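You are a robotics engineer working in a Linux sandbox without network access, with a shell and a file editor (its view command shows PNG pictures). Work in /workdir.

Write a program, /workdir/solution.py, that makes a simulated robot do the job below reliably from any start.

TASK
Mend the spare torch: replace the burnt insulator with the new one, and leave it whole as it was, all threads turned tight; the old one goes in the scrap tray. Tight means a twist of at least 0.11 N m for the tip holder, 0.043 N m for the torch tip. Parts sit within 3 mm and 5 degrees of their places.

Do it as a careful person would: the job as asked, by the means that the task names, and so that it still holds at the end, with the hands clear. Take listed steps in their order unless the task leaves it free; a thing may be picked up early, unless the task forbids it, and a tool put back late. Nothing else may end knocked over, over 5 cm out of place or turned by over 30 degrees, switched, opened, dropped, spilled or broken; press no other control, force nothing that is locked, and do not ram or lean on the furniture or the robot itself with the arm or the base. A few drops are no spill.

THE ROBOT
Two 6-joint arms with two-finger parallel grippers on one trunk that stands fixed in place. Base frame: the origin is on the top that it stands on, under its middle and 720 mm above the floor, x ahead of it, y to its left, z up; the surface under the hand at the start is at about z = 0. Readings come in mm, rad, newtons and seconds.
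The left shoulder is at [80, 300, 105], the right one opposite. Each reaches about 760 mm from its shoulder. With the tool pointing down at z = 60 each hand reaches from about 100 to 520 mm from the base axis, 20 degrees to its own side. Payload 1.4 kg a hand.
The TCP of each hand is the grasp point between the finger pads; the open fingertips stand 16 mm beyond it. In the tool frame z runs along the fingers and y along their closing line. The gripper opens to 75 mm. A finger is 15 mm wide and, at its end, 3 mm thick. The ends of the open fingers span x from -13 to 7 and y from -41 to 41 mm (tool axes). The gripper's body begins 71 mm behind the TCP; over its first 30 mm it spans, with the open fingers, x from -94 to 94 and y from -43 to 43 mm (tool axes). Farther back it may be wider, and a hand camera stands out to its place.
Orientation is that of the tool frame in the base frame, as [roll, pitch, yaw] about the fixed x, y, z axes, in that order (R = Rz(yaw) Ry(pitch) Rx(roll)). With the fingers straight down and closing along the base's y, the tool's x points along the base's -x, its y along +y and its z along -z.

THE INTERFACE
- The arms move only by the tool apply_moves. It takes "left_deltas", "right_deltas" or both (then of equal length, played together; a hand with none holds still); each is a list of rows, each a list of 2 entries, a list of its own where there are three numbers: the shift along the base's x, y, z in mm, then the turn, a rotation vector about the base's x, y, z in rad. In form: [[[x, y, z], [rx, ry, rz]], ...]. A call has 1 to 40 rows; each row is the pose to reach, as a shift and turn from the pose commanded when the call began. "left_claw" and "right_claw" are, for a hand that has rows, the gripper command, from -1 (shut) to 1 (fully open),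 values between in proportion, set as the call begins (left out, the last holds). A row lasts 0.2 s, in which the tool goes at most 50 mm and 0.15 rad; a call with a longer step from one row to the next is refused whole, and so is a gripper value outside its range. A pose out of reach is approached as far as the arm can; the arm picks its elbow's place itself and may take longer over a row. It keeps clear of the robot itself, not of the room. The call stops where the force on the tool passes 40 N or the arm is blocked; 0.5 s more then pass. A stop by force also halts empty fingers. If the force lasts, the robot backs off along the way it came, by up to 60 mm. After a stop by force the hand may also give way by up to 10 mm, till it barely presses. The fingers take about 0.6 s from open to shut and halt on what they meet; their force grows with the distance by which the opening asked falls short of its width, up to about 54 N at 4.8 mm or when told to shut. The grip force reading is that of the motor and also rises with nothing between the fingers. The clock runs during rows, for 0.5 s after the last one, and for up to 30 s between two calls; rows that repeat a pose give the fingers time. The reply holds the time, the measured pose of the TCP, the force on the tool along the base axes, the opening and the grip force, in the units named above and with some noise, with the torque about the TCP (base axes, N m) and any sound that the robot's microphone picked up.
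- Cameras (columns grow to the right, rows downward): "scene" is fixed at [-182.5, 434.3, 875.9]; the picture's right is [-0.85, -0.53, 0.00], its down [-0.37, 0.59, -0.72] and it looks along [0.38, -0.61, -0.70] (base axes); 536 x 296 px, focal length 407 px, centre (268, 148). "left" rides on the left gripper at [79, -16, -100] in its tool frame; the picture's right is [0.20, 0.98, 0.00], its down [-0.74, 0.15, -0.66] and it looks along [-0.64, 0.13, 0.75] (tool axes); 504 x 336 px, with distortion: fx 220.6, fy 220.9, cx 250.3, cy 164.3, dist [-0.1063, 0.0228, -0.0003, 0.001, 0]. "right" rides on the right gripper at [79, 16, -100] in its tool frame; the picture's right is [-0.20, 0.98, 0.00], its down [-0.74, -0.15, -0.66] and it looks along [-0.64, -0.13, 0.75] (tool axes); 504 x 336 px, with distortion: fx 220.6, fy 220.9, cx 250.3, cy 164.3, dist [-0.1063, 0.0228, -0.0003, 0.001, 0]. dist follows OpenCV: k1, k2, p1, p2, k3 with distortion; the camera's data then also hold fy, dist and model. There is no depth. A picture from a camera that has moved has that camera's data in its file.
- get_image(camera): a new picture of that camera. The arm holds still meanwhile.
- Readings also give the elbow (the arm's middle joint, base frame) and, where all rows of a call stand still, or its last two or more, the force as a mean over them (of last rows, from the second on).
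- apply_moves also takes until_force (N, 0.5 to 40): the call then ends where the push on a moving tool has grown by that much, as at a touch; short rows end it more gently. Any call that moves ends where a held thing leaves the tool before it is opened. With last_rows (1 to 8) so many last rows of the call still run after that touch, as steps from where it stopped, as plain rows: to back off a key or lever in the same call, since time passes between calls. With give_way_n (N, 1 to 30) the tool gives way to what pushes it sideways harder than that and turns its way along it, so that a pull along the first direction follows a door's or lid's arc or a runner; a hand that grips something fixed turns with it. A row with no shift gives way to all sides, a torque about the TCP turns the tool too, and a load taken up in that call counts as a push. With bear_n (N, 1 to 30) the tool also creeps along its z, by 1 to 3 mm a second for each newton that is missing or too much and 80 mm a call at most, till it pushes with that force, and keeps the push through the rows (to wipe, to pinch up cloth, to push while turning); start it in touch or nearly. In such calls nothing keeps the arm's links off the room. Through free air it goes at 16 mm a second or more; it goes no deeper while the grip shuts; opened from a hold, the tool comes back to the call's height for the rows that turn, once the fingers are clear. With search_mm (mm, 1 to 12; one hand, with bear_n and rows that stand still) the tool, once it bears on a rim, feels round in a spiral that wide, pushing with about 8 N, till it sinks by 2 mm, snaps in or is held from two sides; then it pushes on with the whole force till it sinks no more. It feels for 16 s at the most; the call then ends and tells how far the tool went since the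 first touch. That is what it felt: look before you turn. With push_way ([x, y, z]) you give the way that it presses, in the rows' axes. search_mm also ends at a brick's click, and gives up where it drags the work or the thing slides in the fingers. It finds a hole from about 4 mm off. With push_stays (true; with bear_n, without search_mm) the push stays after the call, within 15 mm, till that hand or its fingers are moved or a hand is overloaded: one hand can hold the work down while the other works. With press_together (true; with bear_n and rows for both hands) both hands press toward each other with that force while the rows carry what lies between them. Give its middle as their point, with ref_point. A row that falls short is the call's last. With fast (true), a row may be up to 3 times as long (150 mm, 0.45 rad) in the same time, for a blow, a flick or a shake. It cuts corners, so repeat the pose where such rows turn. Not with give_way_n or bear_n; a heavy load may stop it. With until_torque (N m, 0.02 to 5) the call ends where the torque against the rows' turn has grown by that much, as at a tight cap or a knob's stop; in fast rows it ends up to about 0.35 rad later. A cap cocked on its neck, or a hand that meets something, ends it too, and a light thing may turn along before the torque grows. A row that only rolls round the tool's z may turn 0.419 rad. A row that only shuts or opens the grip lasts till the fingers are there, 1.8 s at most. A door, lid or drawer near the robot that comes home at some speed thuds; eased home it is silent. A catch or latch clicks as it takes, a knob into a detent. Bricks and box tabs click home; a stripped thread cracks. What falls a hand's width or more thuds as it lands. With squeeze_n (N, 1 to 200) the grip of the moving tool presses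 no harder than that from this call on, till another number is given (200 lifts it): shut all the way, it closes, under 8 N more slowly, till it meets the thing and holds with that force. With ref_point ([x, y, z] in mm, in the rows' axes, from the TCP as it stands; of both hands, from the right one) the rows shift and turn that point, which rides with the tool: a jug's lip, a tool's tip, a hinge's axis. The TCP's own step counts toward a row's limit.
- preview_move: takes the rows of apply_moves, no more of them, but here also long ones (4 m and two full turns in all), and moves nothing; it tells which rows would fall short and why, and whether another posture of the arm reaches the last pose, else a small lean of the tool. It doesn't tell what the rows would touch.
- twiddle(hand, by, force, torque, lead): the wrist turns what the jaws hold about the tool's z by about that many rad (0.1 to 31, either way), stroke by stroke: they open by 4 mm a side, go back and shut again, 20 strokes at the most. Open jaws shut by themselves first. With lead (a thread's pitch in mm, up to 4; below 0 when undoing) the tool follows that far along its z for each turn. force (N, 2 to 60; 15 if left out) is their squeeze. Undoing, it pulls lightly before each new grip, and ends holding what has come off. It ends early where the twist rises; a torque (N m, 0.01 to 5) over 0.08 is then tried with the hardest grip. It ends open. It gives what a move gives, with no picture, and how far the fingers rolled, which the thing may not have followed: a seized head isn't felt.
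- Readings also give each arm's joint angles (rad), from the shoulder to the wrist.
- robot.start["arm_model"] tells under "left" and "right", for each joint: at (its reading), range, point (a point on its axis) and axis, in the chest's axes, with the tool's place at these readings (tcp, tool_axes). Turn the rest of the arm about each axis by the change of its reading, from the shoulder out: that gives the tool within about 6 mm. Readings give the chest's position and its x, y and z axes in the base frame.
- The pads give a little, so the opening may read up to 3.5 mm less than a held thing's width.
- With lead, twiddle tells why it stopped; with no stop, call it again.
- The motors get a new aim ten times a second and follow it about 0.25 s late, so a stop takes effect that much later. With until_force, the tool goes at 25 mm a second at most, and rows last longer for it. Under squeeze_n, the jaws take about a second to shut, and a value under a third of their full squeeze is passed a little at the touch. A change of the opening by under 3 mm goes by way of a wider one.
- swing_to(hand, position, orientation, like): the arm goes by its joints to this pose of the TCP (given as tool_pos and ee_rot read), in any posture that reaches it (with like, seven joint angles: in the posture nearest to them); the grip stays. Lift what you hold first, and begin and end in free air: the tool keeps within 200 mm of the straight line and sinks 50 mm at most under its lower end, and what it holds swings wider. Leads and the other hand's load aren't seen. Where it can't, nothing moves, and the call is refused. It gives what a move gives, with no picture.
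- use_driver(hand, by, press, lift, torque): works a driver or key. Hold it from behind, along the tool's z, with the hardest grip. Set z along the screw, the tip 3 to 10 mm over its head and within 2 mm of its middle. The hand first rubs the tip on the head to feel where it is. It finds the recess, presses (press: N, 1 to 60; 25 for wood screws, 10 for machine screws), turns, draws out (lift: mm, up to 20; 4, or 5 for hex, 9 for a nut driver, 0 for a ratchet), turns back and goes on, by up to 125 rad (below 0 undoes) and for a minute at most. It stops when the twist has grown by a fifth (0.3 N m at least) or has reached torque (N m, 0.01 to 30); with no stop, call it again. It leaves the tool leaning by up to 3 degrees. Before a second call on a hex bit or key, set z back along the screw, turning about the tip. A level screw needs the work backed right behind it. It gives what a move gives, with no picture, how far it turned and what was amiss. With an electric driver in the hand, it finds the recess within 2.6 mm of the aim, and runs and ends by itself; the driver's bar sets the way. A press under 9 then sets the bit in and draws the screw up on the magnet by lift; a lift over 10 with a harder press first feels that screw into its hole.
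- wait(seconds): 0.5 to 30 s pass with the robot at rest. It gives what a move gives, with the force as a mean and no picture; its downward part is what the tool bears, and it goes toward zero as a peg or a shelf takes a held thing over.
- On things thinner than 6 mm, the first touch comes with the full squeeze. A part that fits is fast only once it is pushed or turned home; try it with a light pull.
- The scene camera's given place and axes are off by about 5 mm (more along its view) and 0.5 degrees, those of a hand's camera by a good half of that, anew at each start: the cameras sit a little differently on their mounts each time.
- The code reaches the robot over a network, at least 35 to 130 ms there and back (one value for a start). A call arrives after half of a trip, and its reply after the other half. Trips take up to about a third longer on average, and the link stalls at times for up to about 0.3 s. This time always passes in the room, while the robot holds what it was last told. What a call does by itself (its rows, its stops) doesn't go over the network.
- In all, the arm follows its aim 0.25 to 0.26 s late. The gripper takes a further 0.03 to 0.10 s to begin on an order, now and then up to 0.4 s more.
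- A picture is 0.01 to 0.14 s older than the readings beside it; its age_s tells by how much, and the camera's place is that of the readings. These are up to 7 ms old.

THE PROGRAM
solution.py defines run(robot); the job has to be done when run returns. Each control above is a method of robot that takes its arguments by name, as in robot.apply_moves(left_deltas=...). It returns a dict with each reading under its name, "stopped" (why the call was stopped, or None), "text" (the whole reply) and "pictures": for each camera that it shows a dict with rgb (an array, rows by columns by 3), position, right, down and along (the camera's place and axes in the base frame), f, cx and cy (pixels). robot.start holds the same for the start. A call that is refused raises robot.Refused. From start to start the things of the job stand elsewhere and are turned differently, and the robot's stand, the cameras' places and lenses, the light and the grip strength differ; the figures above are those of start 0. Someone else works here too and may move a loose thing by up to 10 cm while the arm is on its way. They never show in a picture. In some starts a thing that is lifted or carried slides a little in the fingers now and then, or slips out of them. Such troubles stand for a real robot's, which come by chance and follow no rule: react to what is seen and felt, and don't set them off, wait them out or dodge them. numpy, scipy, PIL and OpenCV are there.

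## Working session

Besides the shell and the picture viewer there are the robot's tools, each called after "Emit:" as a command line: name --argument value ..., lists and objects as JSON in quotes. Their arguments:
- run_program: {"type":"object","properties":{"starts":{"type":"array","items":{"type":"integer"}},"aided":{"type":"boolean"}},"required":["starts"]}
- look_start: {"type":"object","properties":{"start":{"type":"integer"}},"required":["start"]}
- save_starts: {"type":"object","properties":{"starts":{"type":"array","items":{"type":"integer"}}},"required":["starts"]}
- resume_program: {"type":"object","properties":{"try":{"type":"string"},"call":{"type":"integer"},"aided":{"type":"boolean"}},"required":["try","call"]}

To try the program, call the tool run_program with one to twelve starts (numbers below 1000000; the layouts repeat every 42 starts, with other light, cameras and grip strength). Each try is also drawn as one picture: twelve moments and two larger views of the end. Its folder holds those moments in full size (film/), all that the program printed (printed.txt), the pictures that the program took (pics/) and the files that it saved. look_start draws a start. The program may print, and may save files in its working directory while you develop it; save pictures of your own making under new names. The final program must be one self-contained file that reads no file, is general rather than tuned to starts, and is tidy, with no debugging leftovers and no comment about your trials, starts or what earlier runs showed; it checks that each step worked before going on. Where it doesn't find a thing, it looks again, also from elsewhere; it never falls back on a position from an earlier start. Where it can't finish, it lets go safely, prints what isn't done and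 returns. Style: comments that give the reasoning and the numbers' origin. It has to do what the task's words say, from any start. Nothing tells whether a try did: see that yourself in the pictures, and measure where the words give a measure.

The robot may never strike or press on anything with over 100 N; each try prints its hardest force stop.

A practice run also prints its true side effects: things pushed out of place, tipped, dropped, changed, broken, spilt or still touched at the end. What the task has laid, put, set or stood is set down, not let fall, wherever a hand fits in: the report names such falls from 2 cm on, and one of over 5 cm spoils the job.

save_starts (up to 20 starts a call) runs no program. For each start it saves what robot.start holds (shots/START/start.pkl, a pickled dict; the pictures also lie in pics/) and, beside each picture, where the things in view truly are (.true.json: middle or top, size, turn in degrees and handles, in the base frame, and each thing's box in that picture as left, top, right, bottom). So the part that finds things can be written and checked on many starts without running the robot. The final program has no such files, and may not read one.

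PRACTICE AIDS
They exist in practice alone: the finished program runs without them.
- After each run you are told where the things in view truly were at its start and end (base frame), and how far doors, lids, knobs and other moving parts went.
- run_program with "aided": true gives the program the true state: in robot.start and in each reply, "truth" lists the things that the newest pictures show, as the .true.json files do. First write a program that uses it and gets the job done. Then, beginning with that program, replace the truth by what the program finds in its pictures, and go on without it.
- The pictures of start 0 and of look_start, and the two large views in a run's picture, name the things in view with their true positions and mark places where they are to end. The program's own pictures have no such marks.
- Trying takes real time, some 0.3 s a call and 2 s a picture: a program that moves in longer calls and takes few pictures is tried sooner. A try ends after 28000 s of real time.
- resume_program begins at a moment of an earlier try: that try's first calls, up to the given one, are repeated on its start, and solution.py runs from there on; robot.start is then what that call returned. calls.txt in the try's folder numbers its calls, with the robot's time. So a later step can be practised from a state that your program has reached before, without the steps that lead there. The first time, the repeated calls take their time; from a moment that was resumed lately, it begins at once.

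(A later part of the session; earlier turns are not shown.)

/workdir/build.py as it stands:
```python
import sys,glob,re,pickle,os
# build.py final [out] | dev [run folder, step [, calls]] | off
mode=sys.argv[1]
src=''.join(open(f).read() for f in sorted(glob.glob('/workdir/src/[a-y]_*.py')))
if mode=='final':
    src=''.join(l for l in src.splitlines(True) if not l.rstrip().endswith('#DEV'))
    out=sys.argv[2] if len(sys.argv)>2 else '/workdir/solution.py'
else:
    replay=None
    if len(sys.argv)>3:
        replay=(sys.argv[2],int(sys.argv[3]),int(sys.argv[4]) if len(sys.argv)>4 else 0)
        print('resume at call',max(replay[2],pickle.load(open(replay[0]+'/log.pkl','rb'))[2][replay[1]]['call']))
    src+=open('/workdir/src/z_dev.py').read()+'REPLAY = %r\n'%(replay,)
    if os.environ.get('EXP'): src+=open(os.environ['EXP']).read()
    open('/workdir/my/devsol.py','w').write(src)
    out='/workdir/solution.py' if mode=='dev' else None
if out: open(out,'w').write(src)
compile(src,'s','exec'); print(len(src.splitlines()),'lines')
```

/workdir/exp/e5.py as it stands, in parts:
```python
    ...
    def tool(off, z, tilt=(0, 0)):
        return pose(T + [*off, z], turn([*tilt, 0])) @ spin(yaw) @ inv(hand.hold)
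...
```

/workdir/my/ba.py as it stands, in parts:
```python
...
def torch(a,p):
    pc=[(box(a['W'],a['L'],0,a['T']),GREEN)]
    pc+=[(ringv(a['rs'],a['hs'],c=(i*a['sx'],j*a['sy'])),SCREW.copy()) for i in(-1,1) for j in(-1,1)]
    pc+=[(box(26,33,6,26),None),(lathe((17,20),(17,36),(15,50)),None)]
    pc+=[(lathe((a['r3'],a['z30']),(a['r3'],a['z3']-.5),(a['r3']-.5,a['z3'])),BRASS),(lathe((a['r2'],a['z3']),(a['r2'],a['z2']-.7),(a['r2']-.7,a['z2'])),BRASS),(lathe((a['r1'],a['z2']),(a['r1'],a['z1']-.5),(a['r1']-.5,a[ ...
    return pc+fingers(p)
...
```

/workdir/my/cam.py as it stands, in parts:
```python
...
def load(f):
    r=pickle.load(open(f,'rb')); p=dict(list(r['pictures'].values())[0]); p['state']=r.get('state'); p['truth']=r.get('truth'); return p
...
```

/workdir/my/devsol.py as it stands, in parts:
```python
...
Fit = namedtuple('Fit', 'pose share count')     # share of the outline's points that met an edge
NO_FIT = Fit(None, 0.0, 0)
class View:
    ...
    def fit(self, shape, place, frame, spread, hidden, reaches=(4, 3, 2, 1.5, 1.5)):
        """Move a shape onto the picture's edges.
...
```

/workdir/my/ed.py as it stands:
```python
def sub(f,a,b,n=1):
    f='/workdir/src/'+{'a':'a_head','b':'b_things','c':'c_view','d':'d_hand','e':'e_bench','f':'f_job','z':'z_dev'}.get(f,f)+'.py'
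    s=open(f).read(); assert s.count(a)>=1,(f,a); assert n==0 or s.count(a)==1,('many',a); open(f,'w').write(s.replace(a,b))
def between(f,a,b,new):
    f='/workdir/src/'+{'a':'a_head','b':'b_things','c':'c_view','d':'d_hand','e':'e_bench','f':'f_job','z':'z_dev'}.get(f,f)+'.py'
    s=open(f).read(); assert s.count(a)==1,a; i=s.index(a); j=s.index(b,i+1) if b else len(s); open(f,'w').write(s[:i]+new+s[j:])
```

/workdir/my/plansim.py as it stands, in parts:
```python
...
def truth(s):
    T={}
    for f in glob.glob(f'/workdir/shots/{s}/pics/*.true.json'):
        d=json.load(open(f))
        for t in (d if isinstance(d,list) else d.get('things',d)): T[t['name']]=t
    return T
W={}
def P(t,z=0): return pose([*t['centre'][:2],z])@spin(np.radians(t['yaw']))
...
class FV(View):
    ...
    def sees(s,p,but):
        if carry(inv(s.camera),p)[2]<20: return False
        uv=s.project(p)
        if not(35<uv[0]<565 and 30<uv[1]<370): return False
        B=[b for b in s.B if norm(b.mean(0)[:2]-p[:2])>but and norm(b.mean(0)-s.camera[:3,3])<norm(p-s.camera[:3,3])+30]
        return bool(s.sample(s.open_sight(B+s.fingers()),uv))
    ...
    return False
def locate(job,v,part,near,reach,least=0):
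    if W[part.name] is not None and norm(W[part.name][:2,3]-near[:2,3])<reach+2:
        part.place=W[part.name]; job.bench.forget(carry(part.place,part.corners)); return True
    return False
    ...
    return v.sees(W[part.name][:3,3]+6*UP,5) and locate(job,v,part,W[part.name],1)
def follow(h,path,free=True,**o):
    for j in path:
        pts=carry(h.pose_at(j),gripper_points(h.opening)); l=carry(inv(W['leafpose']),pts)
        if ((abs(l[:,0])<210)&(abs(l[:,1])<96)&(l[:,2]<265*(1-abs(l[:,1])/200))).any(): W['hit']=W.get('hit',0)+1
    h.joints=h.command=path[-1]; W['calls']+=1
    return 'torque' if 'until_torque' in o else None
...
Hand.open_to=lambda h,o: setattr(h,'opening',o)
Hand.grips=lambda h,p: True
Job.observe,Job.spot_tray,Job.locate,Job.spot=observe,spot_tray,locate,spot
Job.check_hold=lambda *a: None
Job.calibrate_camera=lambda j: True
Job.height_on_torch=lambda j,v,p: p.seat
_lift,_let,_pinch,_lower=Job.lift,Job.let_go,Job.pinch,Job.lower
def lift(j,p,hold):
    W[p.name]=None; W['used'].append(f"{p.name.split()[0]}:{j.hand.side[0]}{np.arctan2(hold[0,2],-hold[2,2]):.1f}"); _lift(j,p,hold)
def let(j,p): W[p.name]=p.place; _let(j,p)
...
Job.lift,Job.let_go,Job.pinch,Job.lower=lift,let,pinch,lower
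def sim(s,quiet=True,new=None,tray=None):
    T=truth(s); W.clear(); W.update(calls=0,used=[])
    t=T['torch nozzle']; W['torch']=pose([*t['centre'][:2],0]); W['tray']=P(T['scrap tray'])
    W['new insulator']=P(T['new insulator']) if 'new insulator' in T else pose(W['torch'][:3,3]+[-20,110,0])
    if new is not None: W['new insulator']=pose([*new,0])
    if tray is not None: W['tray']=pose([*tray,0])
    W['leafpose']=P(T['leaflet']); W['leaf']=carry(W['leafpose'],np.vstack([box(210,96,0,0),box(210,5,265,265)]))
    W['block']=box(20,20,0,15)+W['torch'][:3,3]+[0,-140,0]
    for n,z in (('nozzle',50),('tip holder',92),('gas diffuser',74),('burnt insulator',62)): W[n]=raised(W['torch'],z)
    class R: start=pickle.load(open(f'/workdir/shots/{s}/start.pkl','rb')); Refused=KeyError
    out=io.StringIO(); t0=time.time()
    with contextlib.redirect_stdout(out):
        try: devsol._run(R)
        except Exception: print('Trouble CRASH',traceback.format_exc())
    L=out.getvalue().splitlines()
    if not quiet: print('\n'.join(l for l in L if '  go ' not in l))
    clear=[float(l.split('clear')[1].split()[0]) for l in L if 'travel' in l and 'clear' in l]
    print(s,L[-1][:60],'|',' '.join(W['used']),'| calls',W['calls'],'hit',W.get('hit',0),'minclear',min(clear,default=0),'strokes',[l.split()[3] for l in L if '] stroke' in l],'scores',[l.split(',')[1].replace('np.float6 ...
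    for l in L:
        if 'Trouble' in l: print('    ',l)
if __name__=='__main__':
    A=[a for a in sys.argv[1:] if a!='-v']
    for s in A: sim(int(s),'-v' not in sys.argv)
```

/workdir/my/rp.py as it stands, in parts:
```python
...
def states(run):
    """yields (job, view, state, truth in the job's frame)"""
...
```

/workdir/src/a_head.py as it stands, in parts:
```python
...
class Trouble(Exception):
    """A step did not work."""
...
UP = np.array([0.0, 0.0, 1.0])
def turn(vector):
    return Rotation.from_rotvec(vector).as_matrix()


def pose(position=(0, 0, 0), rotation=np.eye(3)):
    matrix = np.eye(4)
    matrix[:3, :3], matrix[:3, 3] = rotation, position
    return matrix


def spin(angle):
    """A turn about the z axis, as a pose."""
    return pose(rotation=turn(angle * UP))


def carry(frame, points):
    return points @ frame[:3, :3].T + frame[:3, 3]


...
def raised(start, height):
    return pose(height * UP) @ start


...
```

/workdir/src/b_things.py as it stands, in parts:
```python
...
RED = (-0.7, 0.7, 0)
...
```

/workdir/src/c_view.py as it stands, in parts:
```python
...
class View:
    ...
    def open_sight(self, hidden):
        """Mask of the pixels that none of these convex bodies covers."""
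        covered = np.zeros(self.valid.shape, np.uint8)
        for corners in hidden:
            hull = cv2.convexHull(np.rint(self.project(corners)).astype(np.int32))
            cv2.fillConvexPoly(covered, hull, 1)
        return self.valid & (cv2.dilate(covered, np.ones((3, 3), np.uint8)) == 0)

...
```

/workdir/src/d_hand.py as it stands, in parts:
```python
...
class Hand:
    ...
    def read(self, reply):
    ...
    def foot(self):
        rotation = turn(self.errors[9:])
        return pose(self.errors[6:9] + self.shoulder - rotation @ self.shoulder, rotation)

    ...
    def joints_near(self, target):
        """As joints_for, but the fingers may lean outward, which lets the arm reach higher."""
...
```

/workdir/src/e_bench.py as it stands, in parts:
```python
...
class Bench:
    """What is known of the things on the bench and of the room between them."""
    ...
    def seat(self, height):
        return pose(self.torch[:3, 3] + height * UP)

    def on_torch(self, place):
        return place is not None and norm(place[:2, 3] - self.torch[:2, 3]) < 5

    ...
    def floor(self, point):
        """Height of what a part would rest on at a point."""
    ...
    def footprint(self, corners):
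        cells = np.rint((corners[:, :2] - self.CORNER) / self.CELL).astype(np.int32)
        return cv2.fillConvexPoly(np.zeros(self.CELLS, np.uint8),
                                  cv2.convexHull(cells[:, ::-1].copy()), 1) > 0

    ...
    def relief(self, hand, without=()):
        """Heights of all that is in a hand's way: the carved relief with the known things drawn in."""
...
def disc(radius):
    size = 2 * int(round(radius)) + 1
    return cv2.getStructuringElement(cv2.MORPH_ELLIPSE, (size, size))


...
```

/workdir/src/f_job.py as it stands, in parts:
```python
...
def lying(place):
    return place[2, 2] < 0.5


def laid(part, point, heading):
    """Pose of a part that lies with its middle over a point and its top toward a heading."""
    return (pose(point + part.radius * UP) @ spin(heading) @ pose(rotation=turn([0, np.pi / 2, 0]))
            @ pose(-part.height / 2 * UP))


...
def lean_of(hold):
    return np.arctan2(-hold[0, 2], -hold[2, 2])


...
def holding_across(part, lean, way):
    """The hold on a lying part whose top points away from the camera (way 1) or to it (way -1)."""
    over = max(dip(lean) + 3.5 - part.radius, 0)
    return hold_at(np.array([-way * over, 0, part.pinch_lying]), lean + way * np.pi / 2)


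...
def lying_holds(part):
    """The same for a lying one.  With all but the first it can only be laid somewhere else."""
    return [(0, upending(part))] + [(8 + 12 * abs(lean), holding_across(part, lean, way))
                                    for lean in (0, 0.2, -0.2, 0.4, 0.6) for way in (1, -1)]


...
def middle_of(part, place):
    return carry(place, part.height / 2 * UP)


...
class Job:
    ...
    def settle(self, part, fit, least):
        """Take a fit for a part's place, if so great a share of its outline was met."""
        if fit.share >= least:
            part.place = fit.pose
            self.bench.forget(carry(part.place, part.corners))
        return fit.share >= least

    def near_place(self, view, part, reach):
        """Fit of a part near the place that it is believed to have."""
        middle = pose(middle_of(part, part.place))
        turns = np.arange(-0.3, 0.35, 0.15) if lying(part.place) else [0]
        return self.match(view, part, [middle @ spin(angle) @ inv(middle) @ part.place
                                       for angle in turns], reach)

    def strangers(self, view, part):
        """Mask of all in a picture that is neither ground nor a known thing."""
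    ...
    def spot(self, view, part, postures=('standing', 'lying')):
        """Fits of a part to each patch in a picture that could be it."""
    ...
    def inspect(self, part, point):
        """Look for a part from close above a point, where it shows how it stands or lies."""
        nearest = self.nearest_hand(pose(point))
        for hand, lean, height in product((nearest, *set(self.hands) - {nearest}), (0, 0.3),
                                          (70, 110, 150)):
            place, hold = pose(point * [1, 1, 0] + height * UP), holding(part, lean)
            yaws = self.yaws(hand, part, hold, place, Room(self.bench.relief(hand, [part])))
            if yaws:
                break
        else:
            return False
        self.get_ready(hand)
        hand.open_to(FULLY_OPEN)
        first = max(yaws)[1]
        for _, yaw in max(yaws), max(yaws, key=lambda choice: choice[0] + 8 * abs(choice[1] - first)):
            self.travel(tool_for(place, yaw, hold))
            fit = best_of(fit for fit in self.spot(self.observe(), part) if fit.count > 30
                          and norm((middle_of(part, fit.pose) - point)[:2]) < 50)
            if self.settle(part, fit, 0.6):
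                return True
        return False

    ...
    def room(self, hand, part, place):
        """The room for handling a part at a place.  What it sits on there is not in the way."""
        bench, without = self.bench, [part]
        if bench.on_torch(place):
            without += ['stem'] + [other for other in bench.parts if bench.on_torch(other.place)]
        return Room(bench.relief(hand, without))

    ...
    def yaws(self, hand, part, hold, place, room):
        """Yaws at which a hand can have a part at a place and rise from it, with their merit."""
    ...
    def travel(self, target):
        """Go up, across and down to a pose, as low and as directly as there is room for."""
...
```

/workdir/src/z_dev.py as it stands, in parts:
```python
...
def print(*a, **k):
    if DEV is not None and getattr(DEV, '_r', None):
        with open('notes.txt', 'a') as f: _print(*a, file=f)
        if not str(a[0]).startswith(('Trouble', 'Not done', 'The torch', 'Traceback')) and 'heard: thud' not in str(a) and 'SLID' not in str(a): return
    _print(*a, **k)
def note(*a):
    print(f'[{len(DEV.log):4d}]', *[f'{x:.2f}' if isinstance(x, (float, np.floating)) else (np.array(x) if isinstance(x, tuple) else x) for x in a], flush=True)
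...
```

View /workdir/my/m64.png

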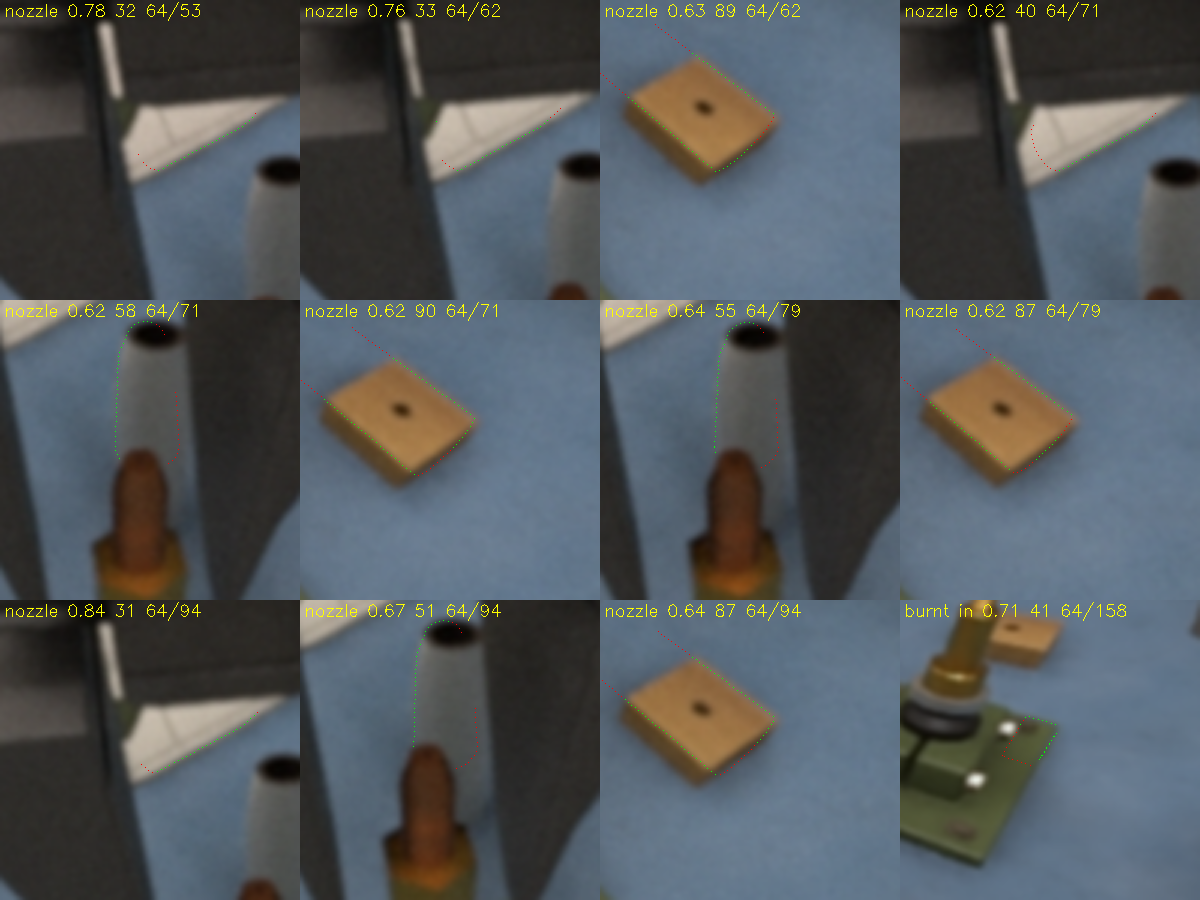

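```bash
cd /workdir && cat > my/t2.py <<'EOF'
import sys; sys.path.insert(0,'/workdir/my')
from rp import *
devsol.note=lambda *a:None
R={}
for run in sys.argv[1:]:
  for job,v,s,T in states(run):
    b=job.bench
    if job.hand.part or v.tool[2,3]<55 or s['call']%2==0 and run!='027_start48': continue
    for p in b.parts:
        if b.on_torch(p.place) or p.name not in T or T[p.name][0][2]>50: continue
        keep=p.place; p.place=None; fits=job.spot(v,p); mask=v.colours[RED] if p is job.new else job.strangers(v,p)>0; p.place=keep
        for f in fits:
            e=norm(carry(f.pose,p.height/2*UP if p is not job.holder else 11*UP)-b.torch[:3,3]-T[p.name][0])
            ok=e<15 and lying(f.pose)==(T[p.name][1]>45)
            sil=~v.open_sight([carry(f.pose,c) for c,_ in p.shape])&v.valid
            sil=cv2.erode(sil.astype(np.uint8),np.ones((3,3),np.uint8))>0
            ring_=(cv2.dilate(sil.astype(np.uint8),disc(5))>0)&~(cv2.dilate(sil.astype(np.uint8),disc(2))>0)
            if f.share>.5: R.setdefault((p.name,'right' if ok else 'pose' if e<30 else 'WRONG'),[]).append((f.share,f.count,mask[sil].mean(),mask[ring_].mean(),mask[sil].sum()/(sil.sum()+mask[ring_].sum())))
for k in sorted(R):
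    a=np.array(R[k]); q=[0,10,50,90,100]; print(k,len(a),'filled',np.percentile(a[:,2],q).round(2),'around',np.percentile(a[:,3],q).round(2),'iou',np.percentile(a[:,4],q).round(2), 'both',np.percentile(a[:,4]*a[:,0],q).round(2))
EOF
(timeout 560 python my/t2.py 027_start48 027_start49 > my/o1.txt 2>&1 &  timeout 560 python my/t2.py 027_start64 027_start50 027_start43 > my/o2.txt 2>&1; wait); cat my/o1.txt; echo; cat my/o2.txt
```

```text
('burnt insulator', 'WRONG') 9 filled [0.12 0.16 0.46 0.96 0.97] around [0.02 0.08 0.12 0.16 0.22] iou [0.12 0.15 0.41 0.9  0.91] both [0.07 0.08 0.22 0.46 0.47]
('burnt insulator', 'right') 10 filled [0.54 0.58 0.79 0.97 0.97] around [0.   0.   0.01 0.05 0.07] iou [0.53 0.54 0.79 0.95 0.96] both [0.39 0.4  0.53 0.62 0.84]
('gas diffuser', 'WRONG') 3 filled [0.14 0.26 0.72 0.94 1.  ] around [0.02 0.04 0.12 0.42 0.5 ] iou [0.12 0.24 0.71 0.74 0.75] both [0.08 0.15 0.43 0.45 0.46]
('gas diffuser', 'right') 8 filled [0.54 0.65 0.94 0.98 0.99] around [0. 0. 0. 0. 0.] iou [0.54 0.65 0.94 0.98 0.99] both [0.36 0.39 0.76 0.95 0.97]
('new insulator', 'WRONG') 5 filled [0.34 0.34 0.7  0.73 0.74] around [0. 0. 0. 0. 0.] iou [0.34 0.34 0.7  0.73 0.74] both [0.21 0.22 0.61 0.65 0.67]
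('new insulator', 'pose') 17 filled [0.4  0.44 0.64 0.7  0.76] around [0. 0. 0. 0. 0.] iou [0.4  0.44 0.64 0.7  0.76] both [0.25 0.34 0.49 0.57 0.61]
('new insulator', 'right') 41 filled [0.44 0.49 0.61 0.71 0.75] around [0.  0.  0.  0.  0.1] iou [0.44 0.49 0.6  0.71 0.75] both [0.3  0.36 0.51 0.6  0.63]
('nozzle', 'WRONG') 39 filled [0.02 0.07 0.32 0.94 0.97] around [0.   0.   0.16 0.22 0.32] iou [0.02 0.07 0.32 0.89 0.94] both [0.01 0.04 0.23 0.58 0.7 ]
('nozzle', 'pose') 5 filled [0.48 0.48 0.85 0.85 0.86] around [0. 0. 0. 0. 0.] iou [0.48 0.48 0.85 0.85 0.86] both [0.38 0.41 0.73 0.78 0.78]
('nozzle', 'right') 45 filled [0.33 0.54 0.62 0.83 0.91] around [0. 0. 0. 0. 0.] iou [0.33 0.54 0.62 0.83 0.91] both [0.32 0.4  0.5  0.75 0.86]
('tip holder', 'WRONG') 14 filled [0.08 0.14 0.73 0.95 0.99] around [0.   0.06 0.16 0.29 0.38] iou [0.08 0.13 0.63 0.69 0.9 ] both [0.04 0.07 0.34 0.41 0.49]
('tip holder', 'pose') 5 filled [0.88 0.88 0.92 0.95 0.95] around [0.   0.   0.12 0.27 0.29] iou [0.77 0.78 0.86 0.88 0.88] both [0.42 0.43 0.44 0.68 0.69]
('tip holder', 'right') 33 filled [0.69 0.88 0.94 0.99 1.  ] around [0.   0.   0.01 0.09 0.1 ] iou [0.65 0.83 0.94 0.98 0.99] both [0.34 0.48 0.62 0.84 0.89]

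('burnt insulator', 'WRONG') 13 filled [0.1  0.15 0.33 0.89 0.95] around [0.   0.   0.08 0.15 0.26] iou [0.1  0.15 0.31 0.85 0.95] both [0.05 0.09 0.17 0.54 0.75]
('burnt insulator', 'pose') 1 filled [0.76 0.76 0.76 0.76 0.76] around [0. 0. 0. 0. 0.] iou [0.76 0.76 0.76 0.76 0.76] both [0.41 0.41 0.41 0.41 0.41]
('burnt insulator', 'right') 12 filled [0.53 0.56 0.71 0.87 0.9 ] around [0. 0. 0. 0. 0.] iou [0.53 0.56 0.71 0.87 0.9 ] both [0.36 0.4  0.45 0.57 0.59]
('gas diffuser', 'WRONG') 6 filled [0.17 0.2  0.59 0.99 0.99] around [0.   0.02 0.17 0.47 0.47] iou [0.17 0.18 0.48 0.86 0.94] both [0.11 0.12 0.28 0.46 0.52]
('gas diffuser', 'right') 11 filled [0.95 0.95 0.99 1.   1.  ] around [0. 0. 0. 0. 0.] iou [0.95 0.95 0.99 1.   1.  ] both [0.74 0.82 0.93 0.97 0.98]
('new insulator', 'pose') 6 filled [0.59 0.64 0.72 0.77 0.77] around [0.   0.07 0.16 0.19 0.19] iou [0.53 0.56 0.6  0.63 0.63] both [0.31 0.33 0.36 0.37 0.39]
('new insulator', 'right') 18 filled [0.3  0.43 0.57 0.93 0.97] around [0.   0.   0.   0.19 0.27] iou [0.3  0.43 0.57 0.61 0.77] both [0.28 0.32 0.42 0.55 0.75]
('nozzle', 'WRONG') 27 filled [0.15 0.2  0.56 0.84 0.9 ] around [0.   0.   0.06 0.19 0.39] iou [0.14 0.19 0.55 0.82 0.85] both [0.08 0.12 0.34 0.48 0.52]
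('nozzle', 'right') 12 filled [0.54 0.58 0.79 0.88 0.93] around [0.   0.   0.   0.   0.01] iou [0.54 0.58 0.79 0.88 0.93] both [0.3  0.37 0.51 0.63 0.92]
('tip holder', 'WRONG') 4 filled [0.2  0.22 0.32 0.6  0.7 ] around [0.   0.   0.07 0.25 0.31] iou [0.18 0.2  0.32 0.52 0.59] both [0.09 0.11 0.19 0.3  0.32]
('tip holder', 'right') 12 filled [0.83 0.84 0.88 0.96 0.98] around [0.   0.   0.   0.01 0.02] iou [0.83 0.84 0.87 0.96 0.98] both [0.61 0.71 0.77 0.86 0.9 ]
```

```bash
cd /workdir && python - <<'EOF'
import sys; sys.path.insert(0,'/workdir/my')
from ed import *
sub('f',"if fit.count > 30\n","if fit.count > 45\n")
sub('f',"            if self.settle(part, fit, 0.6):\n","            if self.settle(part, fit, 0.55):\n")
s=open('my/plansim.py').read()
i=s.index('def locate('); j=s.index('def follow(')
s=s[:i]+'''def near_place(job,v,part,reach):
    w=W[part.name]
    return Fit(w,1.,100) if w is not None and lying(w)==lying(part.place) and norm(w[:2,3]-part.place[:2,3])<reach+2 else Fit(part.place,0.,100)
def spot(job,v,part,postures=None):
    w=W[part.name]
    return [Fit(w,1.,100)] if w is not None and v.sees(middle_of(part,w),5 if part is not job.nozzle else 30) else []
'''+s[j:]
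s=s.replace("Job.observe,Job.spot_tray,Job.locate,Job.spot=observe,spot_tray,locate,spot","Job.observe,Job.spot_tray,Job.near_place,Job.spot=observe,spot_tray,near_place,spot")
s=s.replace("Hand.grips=lambda h,p: True","Hand.grips=lambda h,p: W[p.name] is None or h.part is None if p.name in W else True")
s=s.replace("{np.arctan2(hold[0,2],-hold[2,2]):.1f}","{lean_of(hold):.1f}")
s=s.replace("def sim(s,quiet=True,new=None,tray=None):\n    T=truth(s); W.clear(); W.update(calls=0,used=[])",'''_bring=Job.bring
def bring(j,place,yaw=None):
    p=j.hand.part; rng=W['rng']
    if W['drop']==p.name:
        W['drop']=None; a=j.foot().copy()
        for _ in range(200):
            pt=(a+(place[:3,3]-a)*rng.uniform(.2,.9)+rng.normal(0,35,3))*[1,1,0]; pt[2]=j.bench.floor(pt)
            w=laid(p,pt,rng.uniform(0,6.28)) if p.height>20 or rng.random()<.7 else pose(pt)
            c=carry(w,p.corners); rel=j.bench.relief(j.hand); cells=np.rint((c[:,:2]-Bench.CORNER)/Bench.CELL).astype(int)
            if (rel[j.bench.footprint(c)]<=pt[2]+3).all(): break
        W[p.name]=w; W['used'].append(f'DROP{(middle_of(p,w)-W["torch"][:3,3]).round()}{"L" if lying(w) else "S"}')
        j.travel(raised(pose((pt-j.foot())*[.7,.7,0])@j.hand.pose,max(130-j.hand.pose[2,3],0))) if 0 else None
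        raise Trouble('(dropped)')
    return _bring(j,place,yaw)
Job.bring=bring
def sim(s,quiet=True,new=None,tray=None,drop=None):
    T=truth(s); W.clear(); W.update(calls=0,used=[],drop=drop,rng=np.random.default_rng(s))''')
s=s.replace("        if 'Trouble' in l: print('    ',l)","        if 'Trouble' in l and '(dropped)' not in l: print('    ',l)")
s=s.replace("    A=[a for a in sys.argv[1:] if a!='-v']\n    for s in A: sim(int(s),'-v' not in sys.argv)","""    A=[a for a in sys.argv[1:] if a[0]!='-']
    N=['nozzle','tip holder','gas diffuser','burnt insulator','new insulator']
    for s in A: sim(int(s)%42 if int(s)<42 else int(s),'-v' not in sys.argv,drop=N[int(s)%5] if '-d' in sys.argv else None)""")
s=s.replace("'strokes',[l.split()[3] for l in L if '] stroke' in l],'scores',[l.split(',')[1].replace('np.float64','').strip(' ()') for l in L if '] plan' in l and ',' in l],","")
s=s.replace("Job.height_on_torch=lambda j,v,p: p.seat","Job.height_on_torch=lambda j,v,p: p.seat\nJob.fit_on_torch=lambda *a: NO_FIT")
open('my/plansim.py','w').write(s)
EOF
python build.py off; (timeout 570 python my/plansim.py -d 0 1 2 3 4 5 6 7 8 9 > my/o1.txt 2>&1 &  timeout 570 python my/plansim.py -d 10 11 12 14 15 16 17 18 19 20 > my/o2.txt 2>&1; wait); cut -c1-330 my/o1.txt my/o2.txt
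```

```text
1827 lines
0 The torch is mended. | nozzle:r0.1 DROP[ 58. -27.  14.]L nozzle:r0.1 tip:r-0.0 gas:r0.0 burnt:r0.1 new:r0.0 gas:r0.0 tip:r0.0 nozzle:r0.1 | calls 146 hit 0 minclear 9.0 7s
1 The torch is mended. | nozzle:r0.1 tip:r0.0 DROP[-69.  -3.   9.]L tip:r0.0 gas:r0.0 burnt:r0.3 new:r0.1 gas:r0.0 tip:r0.0 nozzle:r0.1 | calls 148 hit 0 minclear 9.0 10s
2 The torch is mended. | nozzle:r0.1 tip:r-0.0 gas:r-0.0 DROP[  -1. -105.   11.]L gas:r-0.0 burnt:r-0.0 new:r0.0 gas:r0.0 tip:r0.0 nozzle:r0.1 | calls 146 hit 0 minclear 9.0 10s
3 The torch is mended. | nozzle:r0.1 tip:r-0.0 gas:r0.0 burnt:r0.2 DROP[ 4. 83. 11.]L burnt:r0.2 new:r0.0 gas:r0.0 tip:r0.0 nozzle:r0.1 | calls 146 hit 0 minclear 9.0 12s
4 Not done: fitting the new insulator, fitting the gas diffuse | nozzle:r0.1 tip:r-0.0 gas:r-0.0 burnt:r0.3 new:r0.0 DROP[ 3. 62. 11.]L | calls 112 hit 6 minclear 6.0 11s
     Trouble in fitting the new insulator: neither hand has a way to move the new insulator.
     Trouble in fitting the new insulator: neither hand has a way to move the new insulator.
     Trouble in fitting the new insulator: neither hand has a way to move the new insulator.
     Trouble in fitting the new insulator: neither hand has a way to move the new insulator.
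     Trouble in fitting the new insulator: neither hand has a way to move the new insulator.
     Trouble in fitting the new insulator: neither hand has a way to move the new insulator.
5 The torch is mended. | nozzle:r0.1 DROP[ 17. -84.  14.]L nozzle:r0.1 tip:r0.0 gas:r0.0 burnt:r0.3 new:r0.0 gas:r0.0 tip:r0.0 nozzle:r0.2 | calls 147 hit 0 minclear 9.0 9s
6 The torch is mended. | nozzle:r0.1 tip:r0.0 DROP[-58. -39.   9.]L tip:r0.0 gas:r0.0 burnt:r0.4 new:r0.0 gas:r0.0 tip:r0.0 nozzle:r0.1 | calls 149 hit 0 minclear 9.0 9s
7 The torch is mended. | nozzle:r0.1 tip:r-0.0 gas:r0.0 DROP[77. -8. 11.]L gas:r0.0 burnt:r0.1 new:r-0.0 gas:r-0.0 tip:r-0.0 nozzle:r0.1 | calls 146 hit 0 minclear 9.0 15s
8 The torch is mended. | nozzle:r0.1 tip:r-0.0 gas:r-0.0 burnt:r-0.0 DROP[-55.  23.   6.]S burnt:r-0.0 new:r0.6 gas:r0.0 tip:r0.0 nozzle:r0.1 | calls 146 hit 0 minclear 9.0 19s
9 The torch is mended. | nozzle:r0.1 tip:r-0.0 gas:r0.0 burnt:r0.3 new:l0.5 DROP[-79. 158.   6.]S new:l-0.0 gas:r0.0 tip:r0.0 nozzle:r0.1 | calls 169 hit 0 minclear 9.0 17s
10 The torch is mended. | nozzle:r0.1 DROP[-118.  -66.   14.]L nozzle:r0.1 tip:r0.0 gas:r0.0 burnt:r0.3 new:r0.0 gas:r0.0 tip:r0.0 nozzle:r0.1 | calls 147 hit 0 minclear 9.0 11s
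11 The torch is mended. | nozzle:r0.1 tip:r-0.0 DROP[  34. -222.    9.]L tip:r-0.0 gas:r0.0 burnt:r0.0 new:r0.3 gas:r0.0 tip:r-0.0 nozzle:r0.1 | calls 147 hit 0 minclear 9.0 16s
12 The torch is mended. | nozzle:r0.1 tip:r-0.0 gas:r-0.0 DROP[ 79. -28.  11.]L gas:r-0.0 burnt:r0.3 new:r0.1 gas:r0.0 tip:r0.0 nozzle:r0.1 | calls 146 hit 0 minclear 9.0 9s
14 The torch is mended. | nozzle:r0.1 tip:r0.0 gas:r0.0 burnt:r0.3 new:r0.0 DROP[58. 57.  6.]S new:r0.0 gas:r0.0 tip:r0.0 nozzle:r0.1 | calls 139 hit 0 minclear 9.0 11s
15 The torch is mended. | nozzle:r0.1 DROP[110. -50.  14.]L nozzle:r0.1 tip:r-0.0 gas:r0.0 burnt:r0.3 new:r0.4 gas:r0.0 tip:r0.0 nozzle:r0.1 | calls 146 hit 0 minclear 9.0 12s
16 The torch is mended. | nozzle:r0.1 tip:r-0.0 DROP[70. 91.  9.]L tip:r-0.0 gas:r0.0 burnt:r0.0 new:r0.2 gas:r0.0 tip:r0.0 nozzle:r0.1 | calls 149 hit 0 minclear 9.0 10s
17 The torch is mended. | nozzle:r0.1 tip:r-0.0 gas:r0.0 DROP[81. 26. 11.]L gas:r0.0 burnt:r0.3 new:r0.0 gas:r0.0 tip:r0.0 nozzle:r0.3 | calls 146 hit 0 minclear 9.0 11s
18 The torch is mended. | nozzle:r0.1 tip:r0.0 gas:r0.0 burnt:r0.4 DROP[-13. 139.   6.]S burnt:r0.4 new:r0.0 gas:r-0.0 tip:r0.0 nozzle:r0.1 | calls 147 hit 0 minclear 9.0 19s
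19 The torch is mended. | nozzle:r0.1 tip:r0.0 gas:r0.0 burnt:r0.0 new:r0.2 DROP[ 61. 114.  11.]L new:r-1.6 new:r1.1 new:r0.0 gas:r0.0 tip:r0.0 nozzle:r0.1 | calls 181 hit 0 minclear 9.0 15s
20 The torch is mended. | nozzle:r0.1 DROP[87. 32. 14.]L nozzle:r0.1 tip:r-0.0 gas:r0.0 burnt:r0.3 new:r0.0 gas:r0.0 tip:r0.0 nozzle:r0.1 | calls 146 hit 0 minclear 9.0 12s
```

```bash
cd /workdir && python - <<'EOF'
s=open('my/plansim.py').read()
s=s.replace("Hand.grips=lambda h,p: W[p.name] is None or h.part is None if p.name in W else True","Hand.grips=lambda h,p: p.name not in W or (W[p.name] is None if h.part else norm(middle_of(p,W[p.name])-h.pose[:3,3])<45)")
s=s.replace("        j.travel(raised(pose((pt-j.foot())*[.7,.7,0])@j.hand.pose,max(130-j.hand.pose[2,3],0))) if 0 else None\n","        j.hand.follow([j.hand.joints_near(raised(pose((place[:3,3]-a)*[.4,.4,0])@j.hand.pose,max(135-j.hand.pose[2,3],0)))])\n")
s=s.replace("W['hit']=W.get('hit',0)+1","W['hit']=W.get('hit',0)+1; note('HIT')")
open('my/plansim.py','w').write(s)
EOF
(timeout 570 python my/plansim.py -d 0 1 2 3 4 5 6 7 8 9 > my/o1.txt 2>&1 &  timeout 570 python my/plansim.py -d 10 11 12 14 15 16 17 18 19 20 > my/o2.txt 2>&1; wait); cut -c1-330 my/o1.txt my/o2.txt | uniq
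```

```text
0  | nozzle:r0.1 DROP[ 58. -27.  14.]L tip:r-0.0 gas:r0.0 burnt:r0.1 new:r0.0 gas:r0.0 tip:r0.0 | calls 97 hit 0 minclear 9.0 7s
     Trouble CRASH Traceback (most recent call last):
1  | nozzle:r0.1 tip:r0.0 DROP[-69.  -3.   9.]L gas:r0.0 burnt:r0.3 new:r0.0 gas:r0.0 tip:r2.0 tip:r1.1 tip:r0.0 | calls 118 hit 0 minclear 9.0 15s
     Trouble CRASH Traceback (most recent call last):
2  | nozzle:r0.1 tip:r-0.0 gas:r-0.0 DROP[  -1. -105.   11.]L burnt:r-0.0 new:r0.0 gas:r-1.4 gas:r1.1 gas:r0.2 tip:r0.0 | calls 118 hit 0 minclear 9.0 11s
     Trouble CRASH Traceback (most recent call last):
3 Not done: scrapping the burnt insulator, fitting the new ins | nozzle:r0.1 tip:r-0.0 gas:r0.0 burnt:r0.2 DROP[ 4. 83. 11.]L | calls 102 hit 0 minclear 9.0 7s
     Trouble in scrapping the burnt insulator: neither hand has a way to move the burnt insulator.
4 Not done: fitting the new insulator, fitting the gas diffuse | nozzle:r0.1 tip:r-0.0 gas:r-0.0 burnt:r0.3 new:r0.0 DROP[ 3. 62. 11.]L | calls 112 hit 0 minclear 9.0 10s
     Trouble in fitting the new insulator: neither hand has a way to move the new insulator.
5  | nozzle:r0.1 DROP[ 17. -84.  14.]L tip:r0.0 gas:r0.0 burnt:r0.3 new:r0.0 gas:r0.3 tip:r-0.0 | calls 105 hit 0 minclear 9.0 9s
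     Trouble CRASH Traceback (most recent call last):
6  | nozzle:r0.1 tip:r0.0 DROP[-58. -39.   9.]L gas:r0.0 burnt:r0.4 new:r0.0 gas:r0.0 tip:r-1.8 tip:r1.1 tip:r0.0 | calls 119 hit 0 minclear 9.0 16s
     Trouble CRASH Traceback (most recent call last):
7  | nozzle:r0.1 tip:r-0.0 gas:r0.0 DROP[77. -8. 11.]L burnt:r0.1 new:r-0.0 gas:r1.8 gas:r1.1 gas:r0.0 tip:r-0.0 | calls 118 hit 0 minclear 9.0 14s
     Trouble CRASH Traceback (most recent call last):
8  | nozzle:r0.1 tip:r-0.0 gas:r-0.0 burnt:r-0.0 DROP[-55.  23.   6.]S burnt:r-0.0 new:r0.6 gas:r0.0 tip:r0.0 | calls 107 hit 0 minclear 9.0 19s
     Trouble CRASH Traceback (most recent call last):
9  | nozzle:r0.1 tip:r-0.0 gas:r0.0 burnt:r0.3 new:l0.5 DROP[-79. 158.   6.]S new:l-0.0 gas:r0.0 tip:r0.0 | calls 137 hit 0 minclear 9.0 16s
     Trouble CRASH Traceback (most recent call last):
10  | nozzle:r0.1 DROP[-118.  -66.   14.]L tip:r0.0 gas:r0.0 burnt:r0.3 new:r0.0 gas:r0.0 tip:r0.0 | calls 105 hit 0 minclear 9.0 13s
     Trouble CRASH Traceback (most recent call last):
11  | nozzle:r0.1 tip:r-0.0 DROP[  34. -222.    9.]L gas:r0.0 burnt:r0.0 new:r0.3 gas:r0.0 tip:r1.1 tip:r0.0 | calls 116 hit 1 minclear 9.0 14s
     Trouble CRASH Traceback (most recent call last):
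12 Not done: fitting the gas diffuser, screwing the tip holder  | nozzle:r0.1 tip:r-0.0 gas:r-0.0 DROP[ 79. -28.  11.]L burnt:r0.3 new:r0.1 | calls 124 hit 0 minclear 9.0 9s
     Trouble in fitting the gas diffuser: neither hand has a way to move the gas diffuser.
14  | nozzle:r0.1 tip:r0.0 gas:r0.0 burnt:r0.3 new:r0.0 DROP[58. 57.  6.]S new:r0.0 gas:r0.0 tip:r0.0 | calls 107 hit 0 minclear 9.0 7s
     Trouble CRASH Traceback (most recent call last):
15  | nozzle:r0.1 DROP[110. -50.  14.]L tip:r-0.0 gas:r0.0 burnt:r0.3 new:r0.4 gas:r0.0 tip:r0.0 | calls 97 hit 0 minclear 9.0 11s
     Trouble CRASH Traceback (most recent call last):
16  | nozzle:r0.1 tip:r-0.0 DROP[70. 91.  9.]L gas:r0.0 burnt:r0.0 new:r0.0 gas:r0.0 tip:l1.6 tip:r1.6 tip:r1.1 tip:r0.0 | calls 144 hit 0 minclear 3.0 21s
     Trouble CRASH Traceback (most recent call last):
17 Not done: fitting the gas diffuser, screwing the tip holder  | nozzle:r0.1 tip:r-0.0 gas:r0.0 DROP[81. 26. 11.]L burnt:r0.3 new:r0.0 | calls 124 hit 1 minclear 6.0 10s
     Trouble in fitting the gas diffuser: neither hand has a way to move the gas diffuser.
18  | nozzle:r0.1 tip:r0.0 gas:r0.0 burnt:r0.4 DROP[-13. 139.   6.]S burnt:r0.3 new:r0.0 gas:r-0.0 tip:r0.0 | calls 120 hit 0 minclear 9.0 17s
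     Trouble CRASH Traceback (most recent call last):
19  | nozzle:r0.1 tip:r0.0 gas:r0.0 burnt:r0.0 new:r0.2 DROP[ 61. 114.  11.]L new:r-1.6 new:r1.1 new:r0.0 gas:r0.0 tip:r0.0 | calls 141 hit 0 minclear 9.0 16s
     Trouble CRASH Traceback (most recent call last):
20  | nozzle:r0.1 DROP[87. 32. 14.]L tip:r-0.0 gas:r0.0 burnt:r0.3 new:r0.0 gas:r0.0 tip:r0.0 | calls 97 hit 0 minclear 9.0 9s
     Trouble CRASH Traceback (most recent call last):
```

```bash
cd /workdir && sed -i "s/Hand.grips=lambda h,p: p.name not in W or/Hand.grips=lambda h,p: p.name=='torch tip' or/" my/plansim.py && cat > my/t3.py <<'EOF'
"""how often is there a plan for a part lying near the torch?"""
import sys; sys.path.insert(0,'/workdir/my')
from plansim import *
import plansim
devsol.note=lambda *a:None
rng=np.random.default_rng(0)
def setup(s):
    T=truth(s)
    class R: start=pickle.load(open(f'/workdir/shots/{s}/start.pkl','rb')); Refused=KeyError
    job=Job(R); b=job.bench; b.heights[:]=0
    t=T['torch nozzle']; b.torch=pose([*t['centre'][:2],0])@spin(rng.uniform(-.5,.5)); b.tray=P(T['scrap tray'])
    return job
if __name__=='__main__':
  res={}; why=[]
  for s in range(0,42,2):
    job=setup(s); b=job.bench
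    for k in range(12):
        i=k%4; p=b.parts[i]
        for j,q in enumerate(b.parts): q.place=b.seat(q.seat) if i<j<4 else None
        if i==0:
            pass
        for _ in range(200):
            r,a=rng.uniform(30,130),rng.uniform(0,6.28); pt=b.torch[:3,3]+[r*np.cos(a),r*np.sin(a),0]; pt[2]=b.floor(pt)
            w=laid(p,pt,rng.uniform(0,6.28))
            if (b.relief(job.hand)[b.footprint(carry(w,p.corners))]<=pt[2]+3).all(): break
        p.place=w
        if i==0:   # the nozzle is only needed when the torch is whole
            pass
        plan=job.plan(p,job.hands,lying_holds(p))
        res.setdefault((p.name,int(r//25)*25),[]).append(bool(plan))
  for k in sorted(res): print(k,sum(res[k]),'/',len(res[k]))
EOF
timeout 570 python my/t3.py
```

```text
('burnt insulator', 25) 3 / 8
('burnt insulator', 50) 6 / 11
('burnt insulator', 75) 18 / 23
('burnt insulator', 100) 17 / 20
('burnt insulator', 125) 1 / 1
('gas diffuser', 25) 2 / 7
('gas diffuser', 50) 5 / 17
('gas diffuser', 75) 15 / 19
('gas diffuser', 100) 17 / 18
('gas diffuser', 125) 2 / 2
('nozzle', 50) 3 / 5
('nozzle', 75) 11 / 18
('nozzle', 100) 30 / 36
('nozzle', 125) 4 / 4
('tip holder', 25) 1 / 5
('tip holder', 50) 9 / 16
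('tip holder', 75) 15 / 17
('tip holder', 100) 17 / 20
('tip holder', 125) 4 / 5
```

```bash
cd /workdir && cat > my/t4.py <<'EOF'
import sys; sys.path.insert(0,'/workdir/my')
from t3 import *
def holds(p,leans,rolls,skews):
    out=[]
    for lean,way,roll,skew in product(leans,(1,-1),rolls,skews):
        c=pose(p.pinch_lying*UP); S=c@pose(rotation=turn([skew,0,0]))@spin(roll)@inv(c)
        out.append(holding_across(p,lean,way)@inv(S))
    return out
L1=(0,.2,-.2,.4,.6,-.5); L2=(0,.2,-.2,.4,.6,-.35,-.5,.75)
V={'base':(L1,[0],[0]),'leans':(L2,[0],[0]),'roll':(L2,[0,.3,-.3],[0]),'skew.4':(L2,[0],[0,.4,-.4]),'both':(L2,[0,.3,-.3],[0,.4,-.4]),'skew.7':(L2,[0],[0,.4,-.4,.75,-.75])}
res={}
for s in range(int(sys.argv[1]),42,4):
    job=setup(s); b=job.bench
    for k in range(12):
        i=k%4; p=b.parts[i]
        for j,q in enumerate(b.parts): q.place=b.seat(q.seat) if i<j<4 else None
        for _ in range(200):
            r,a=rng.uniform(35,100),rng.uniform(0,6.28); pt=b.torch[:3,3]+[r*np.cos(a),r*np.sin(a),0]; pt[2]=b.floor(pt)
            w=laid(p,pt,rng.uniform(0,6.28))
            if (b.relief(job.hand)[b.footprint(carry(w,p.corners))]<=pt[2]+3).all(): break
        p.place=w; rooms=[job.room(h,p,w) for h in job.hands]
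        for name,v in V.items():
            ok=any(job.yaws(h,p,hold,w,room) for hold in holds(p,*v) for h,room in zip(job.hands,rooms))
            res.setdefault((name,p.name),[]).append(ok)
for name in V: print(name,[f'{sum(res[name,q.name])}/{len(res[name,q.name])}' for q in b.parts[:4]])
EOF
(timeout 570 python my/t4.py 0 > my/o1.txt 2>&1 &  timeout 570 python my/t4.py 2 > my/o2.txt 2>&1; wait); cat my/o1.txt my/o2.txt
```

```text
base ['23/33', '22/33', '24/33', '11/33']
leans ['23/33', '22/33', '24/33', '12/33']
roll ['29/33', '25/33', '27/33', '15/33']
skew.4 ['26/33', '28/33', '27/33', '18/33']
both ['30/33', '28/33', '28/33', '21/33']
skew.7 ['31/33', '30/33', '28/33', '20/33']
base ['22/30', '24/30', '22/30', '18/30']
leans ['22/30', '25/30', '22/30', '18/30']
roll ['28/30', '27/30', '27/30', '19/30']
skew.4 ['27/30', '28/30', '25/30', '22/30']
both ['28/30', '28/30', '28/30', '24/30']
skew.7 ['28/30', '29/30', '28/30', '26/30']
```

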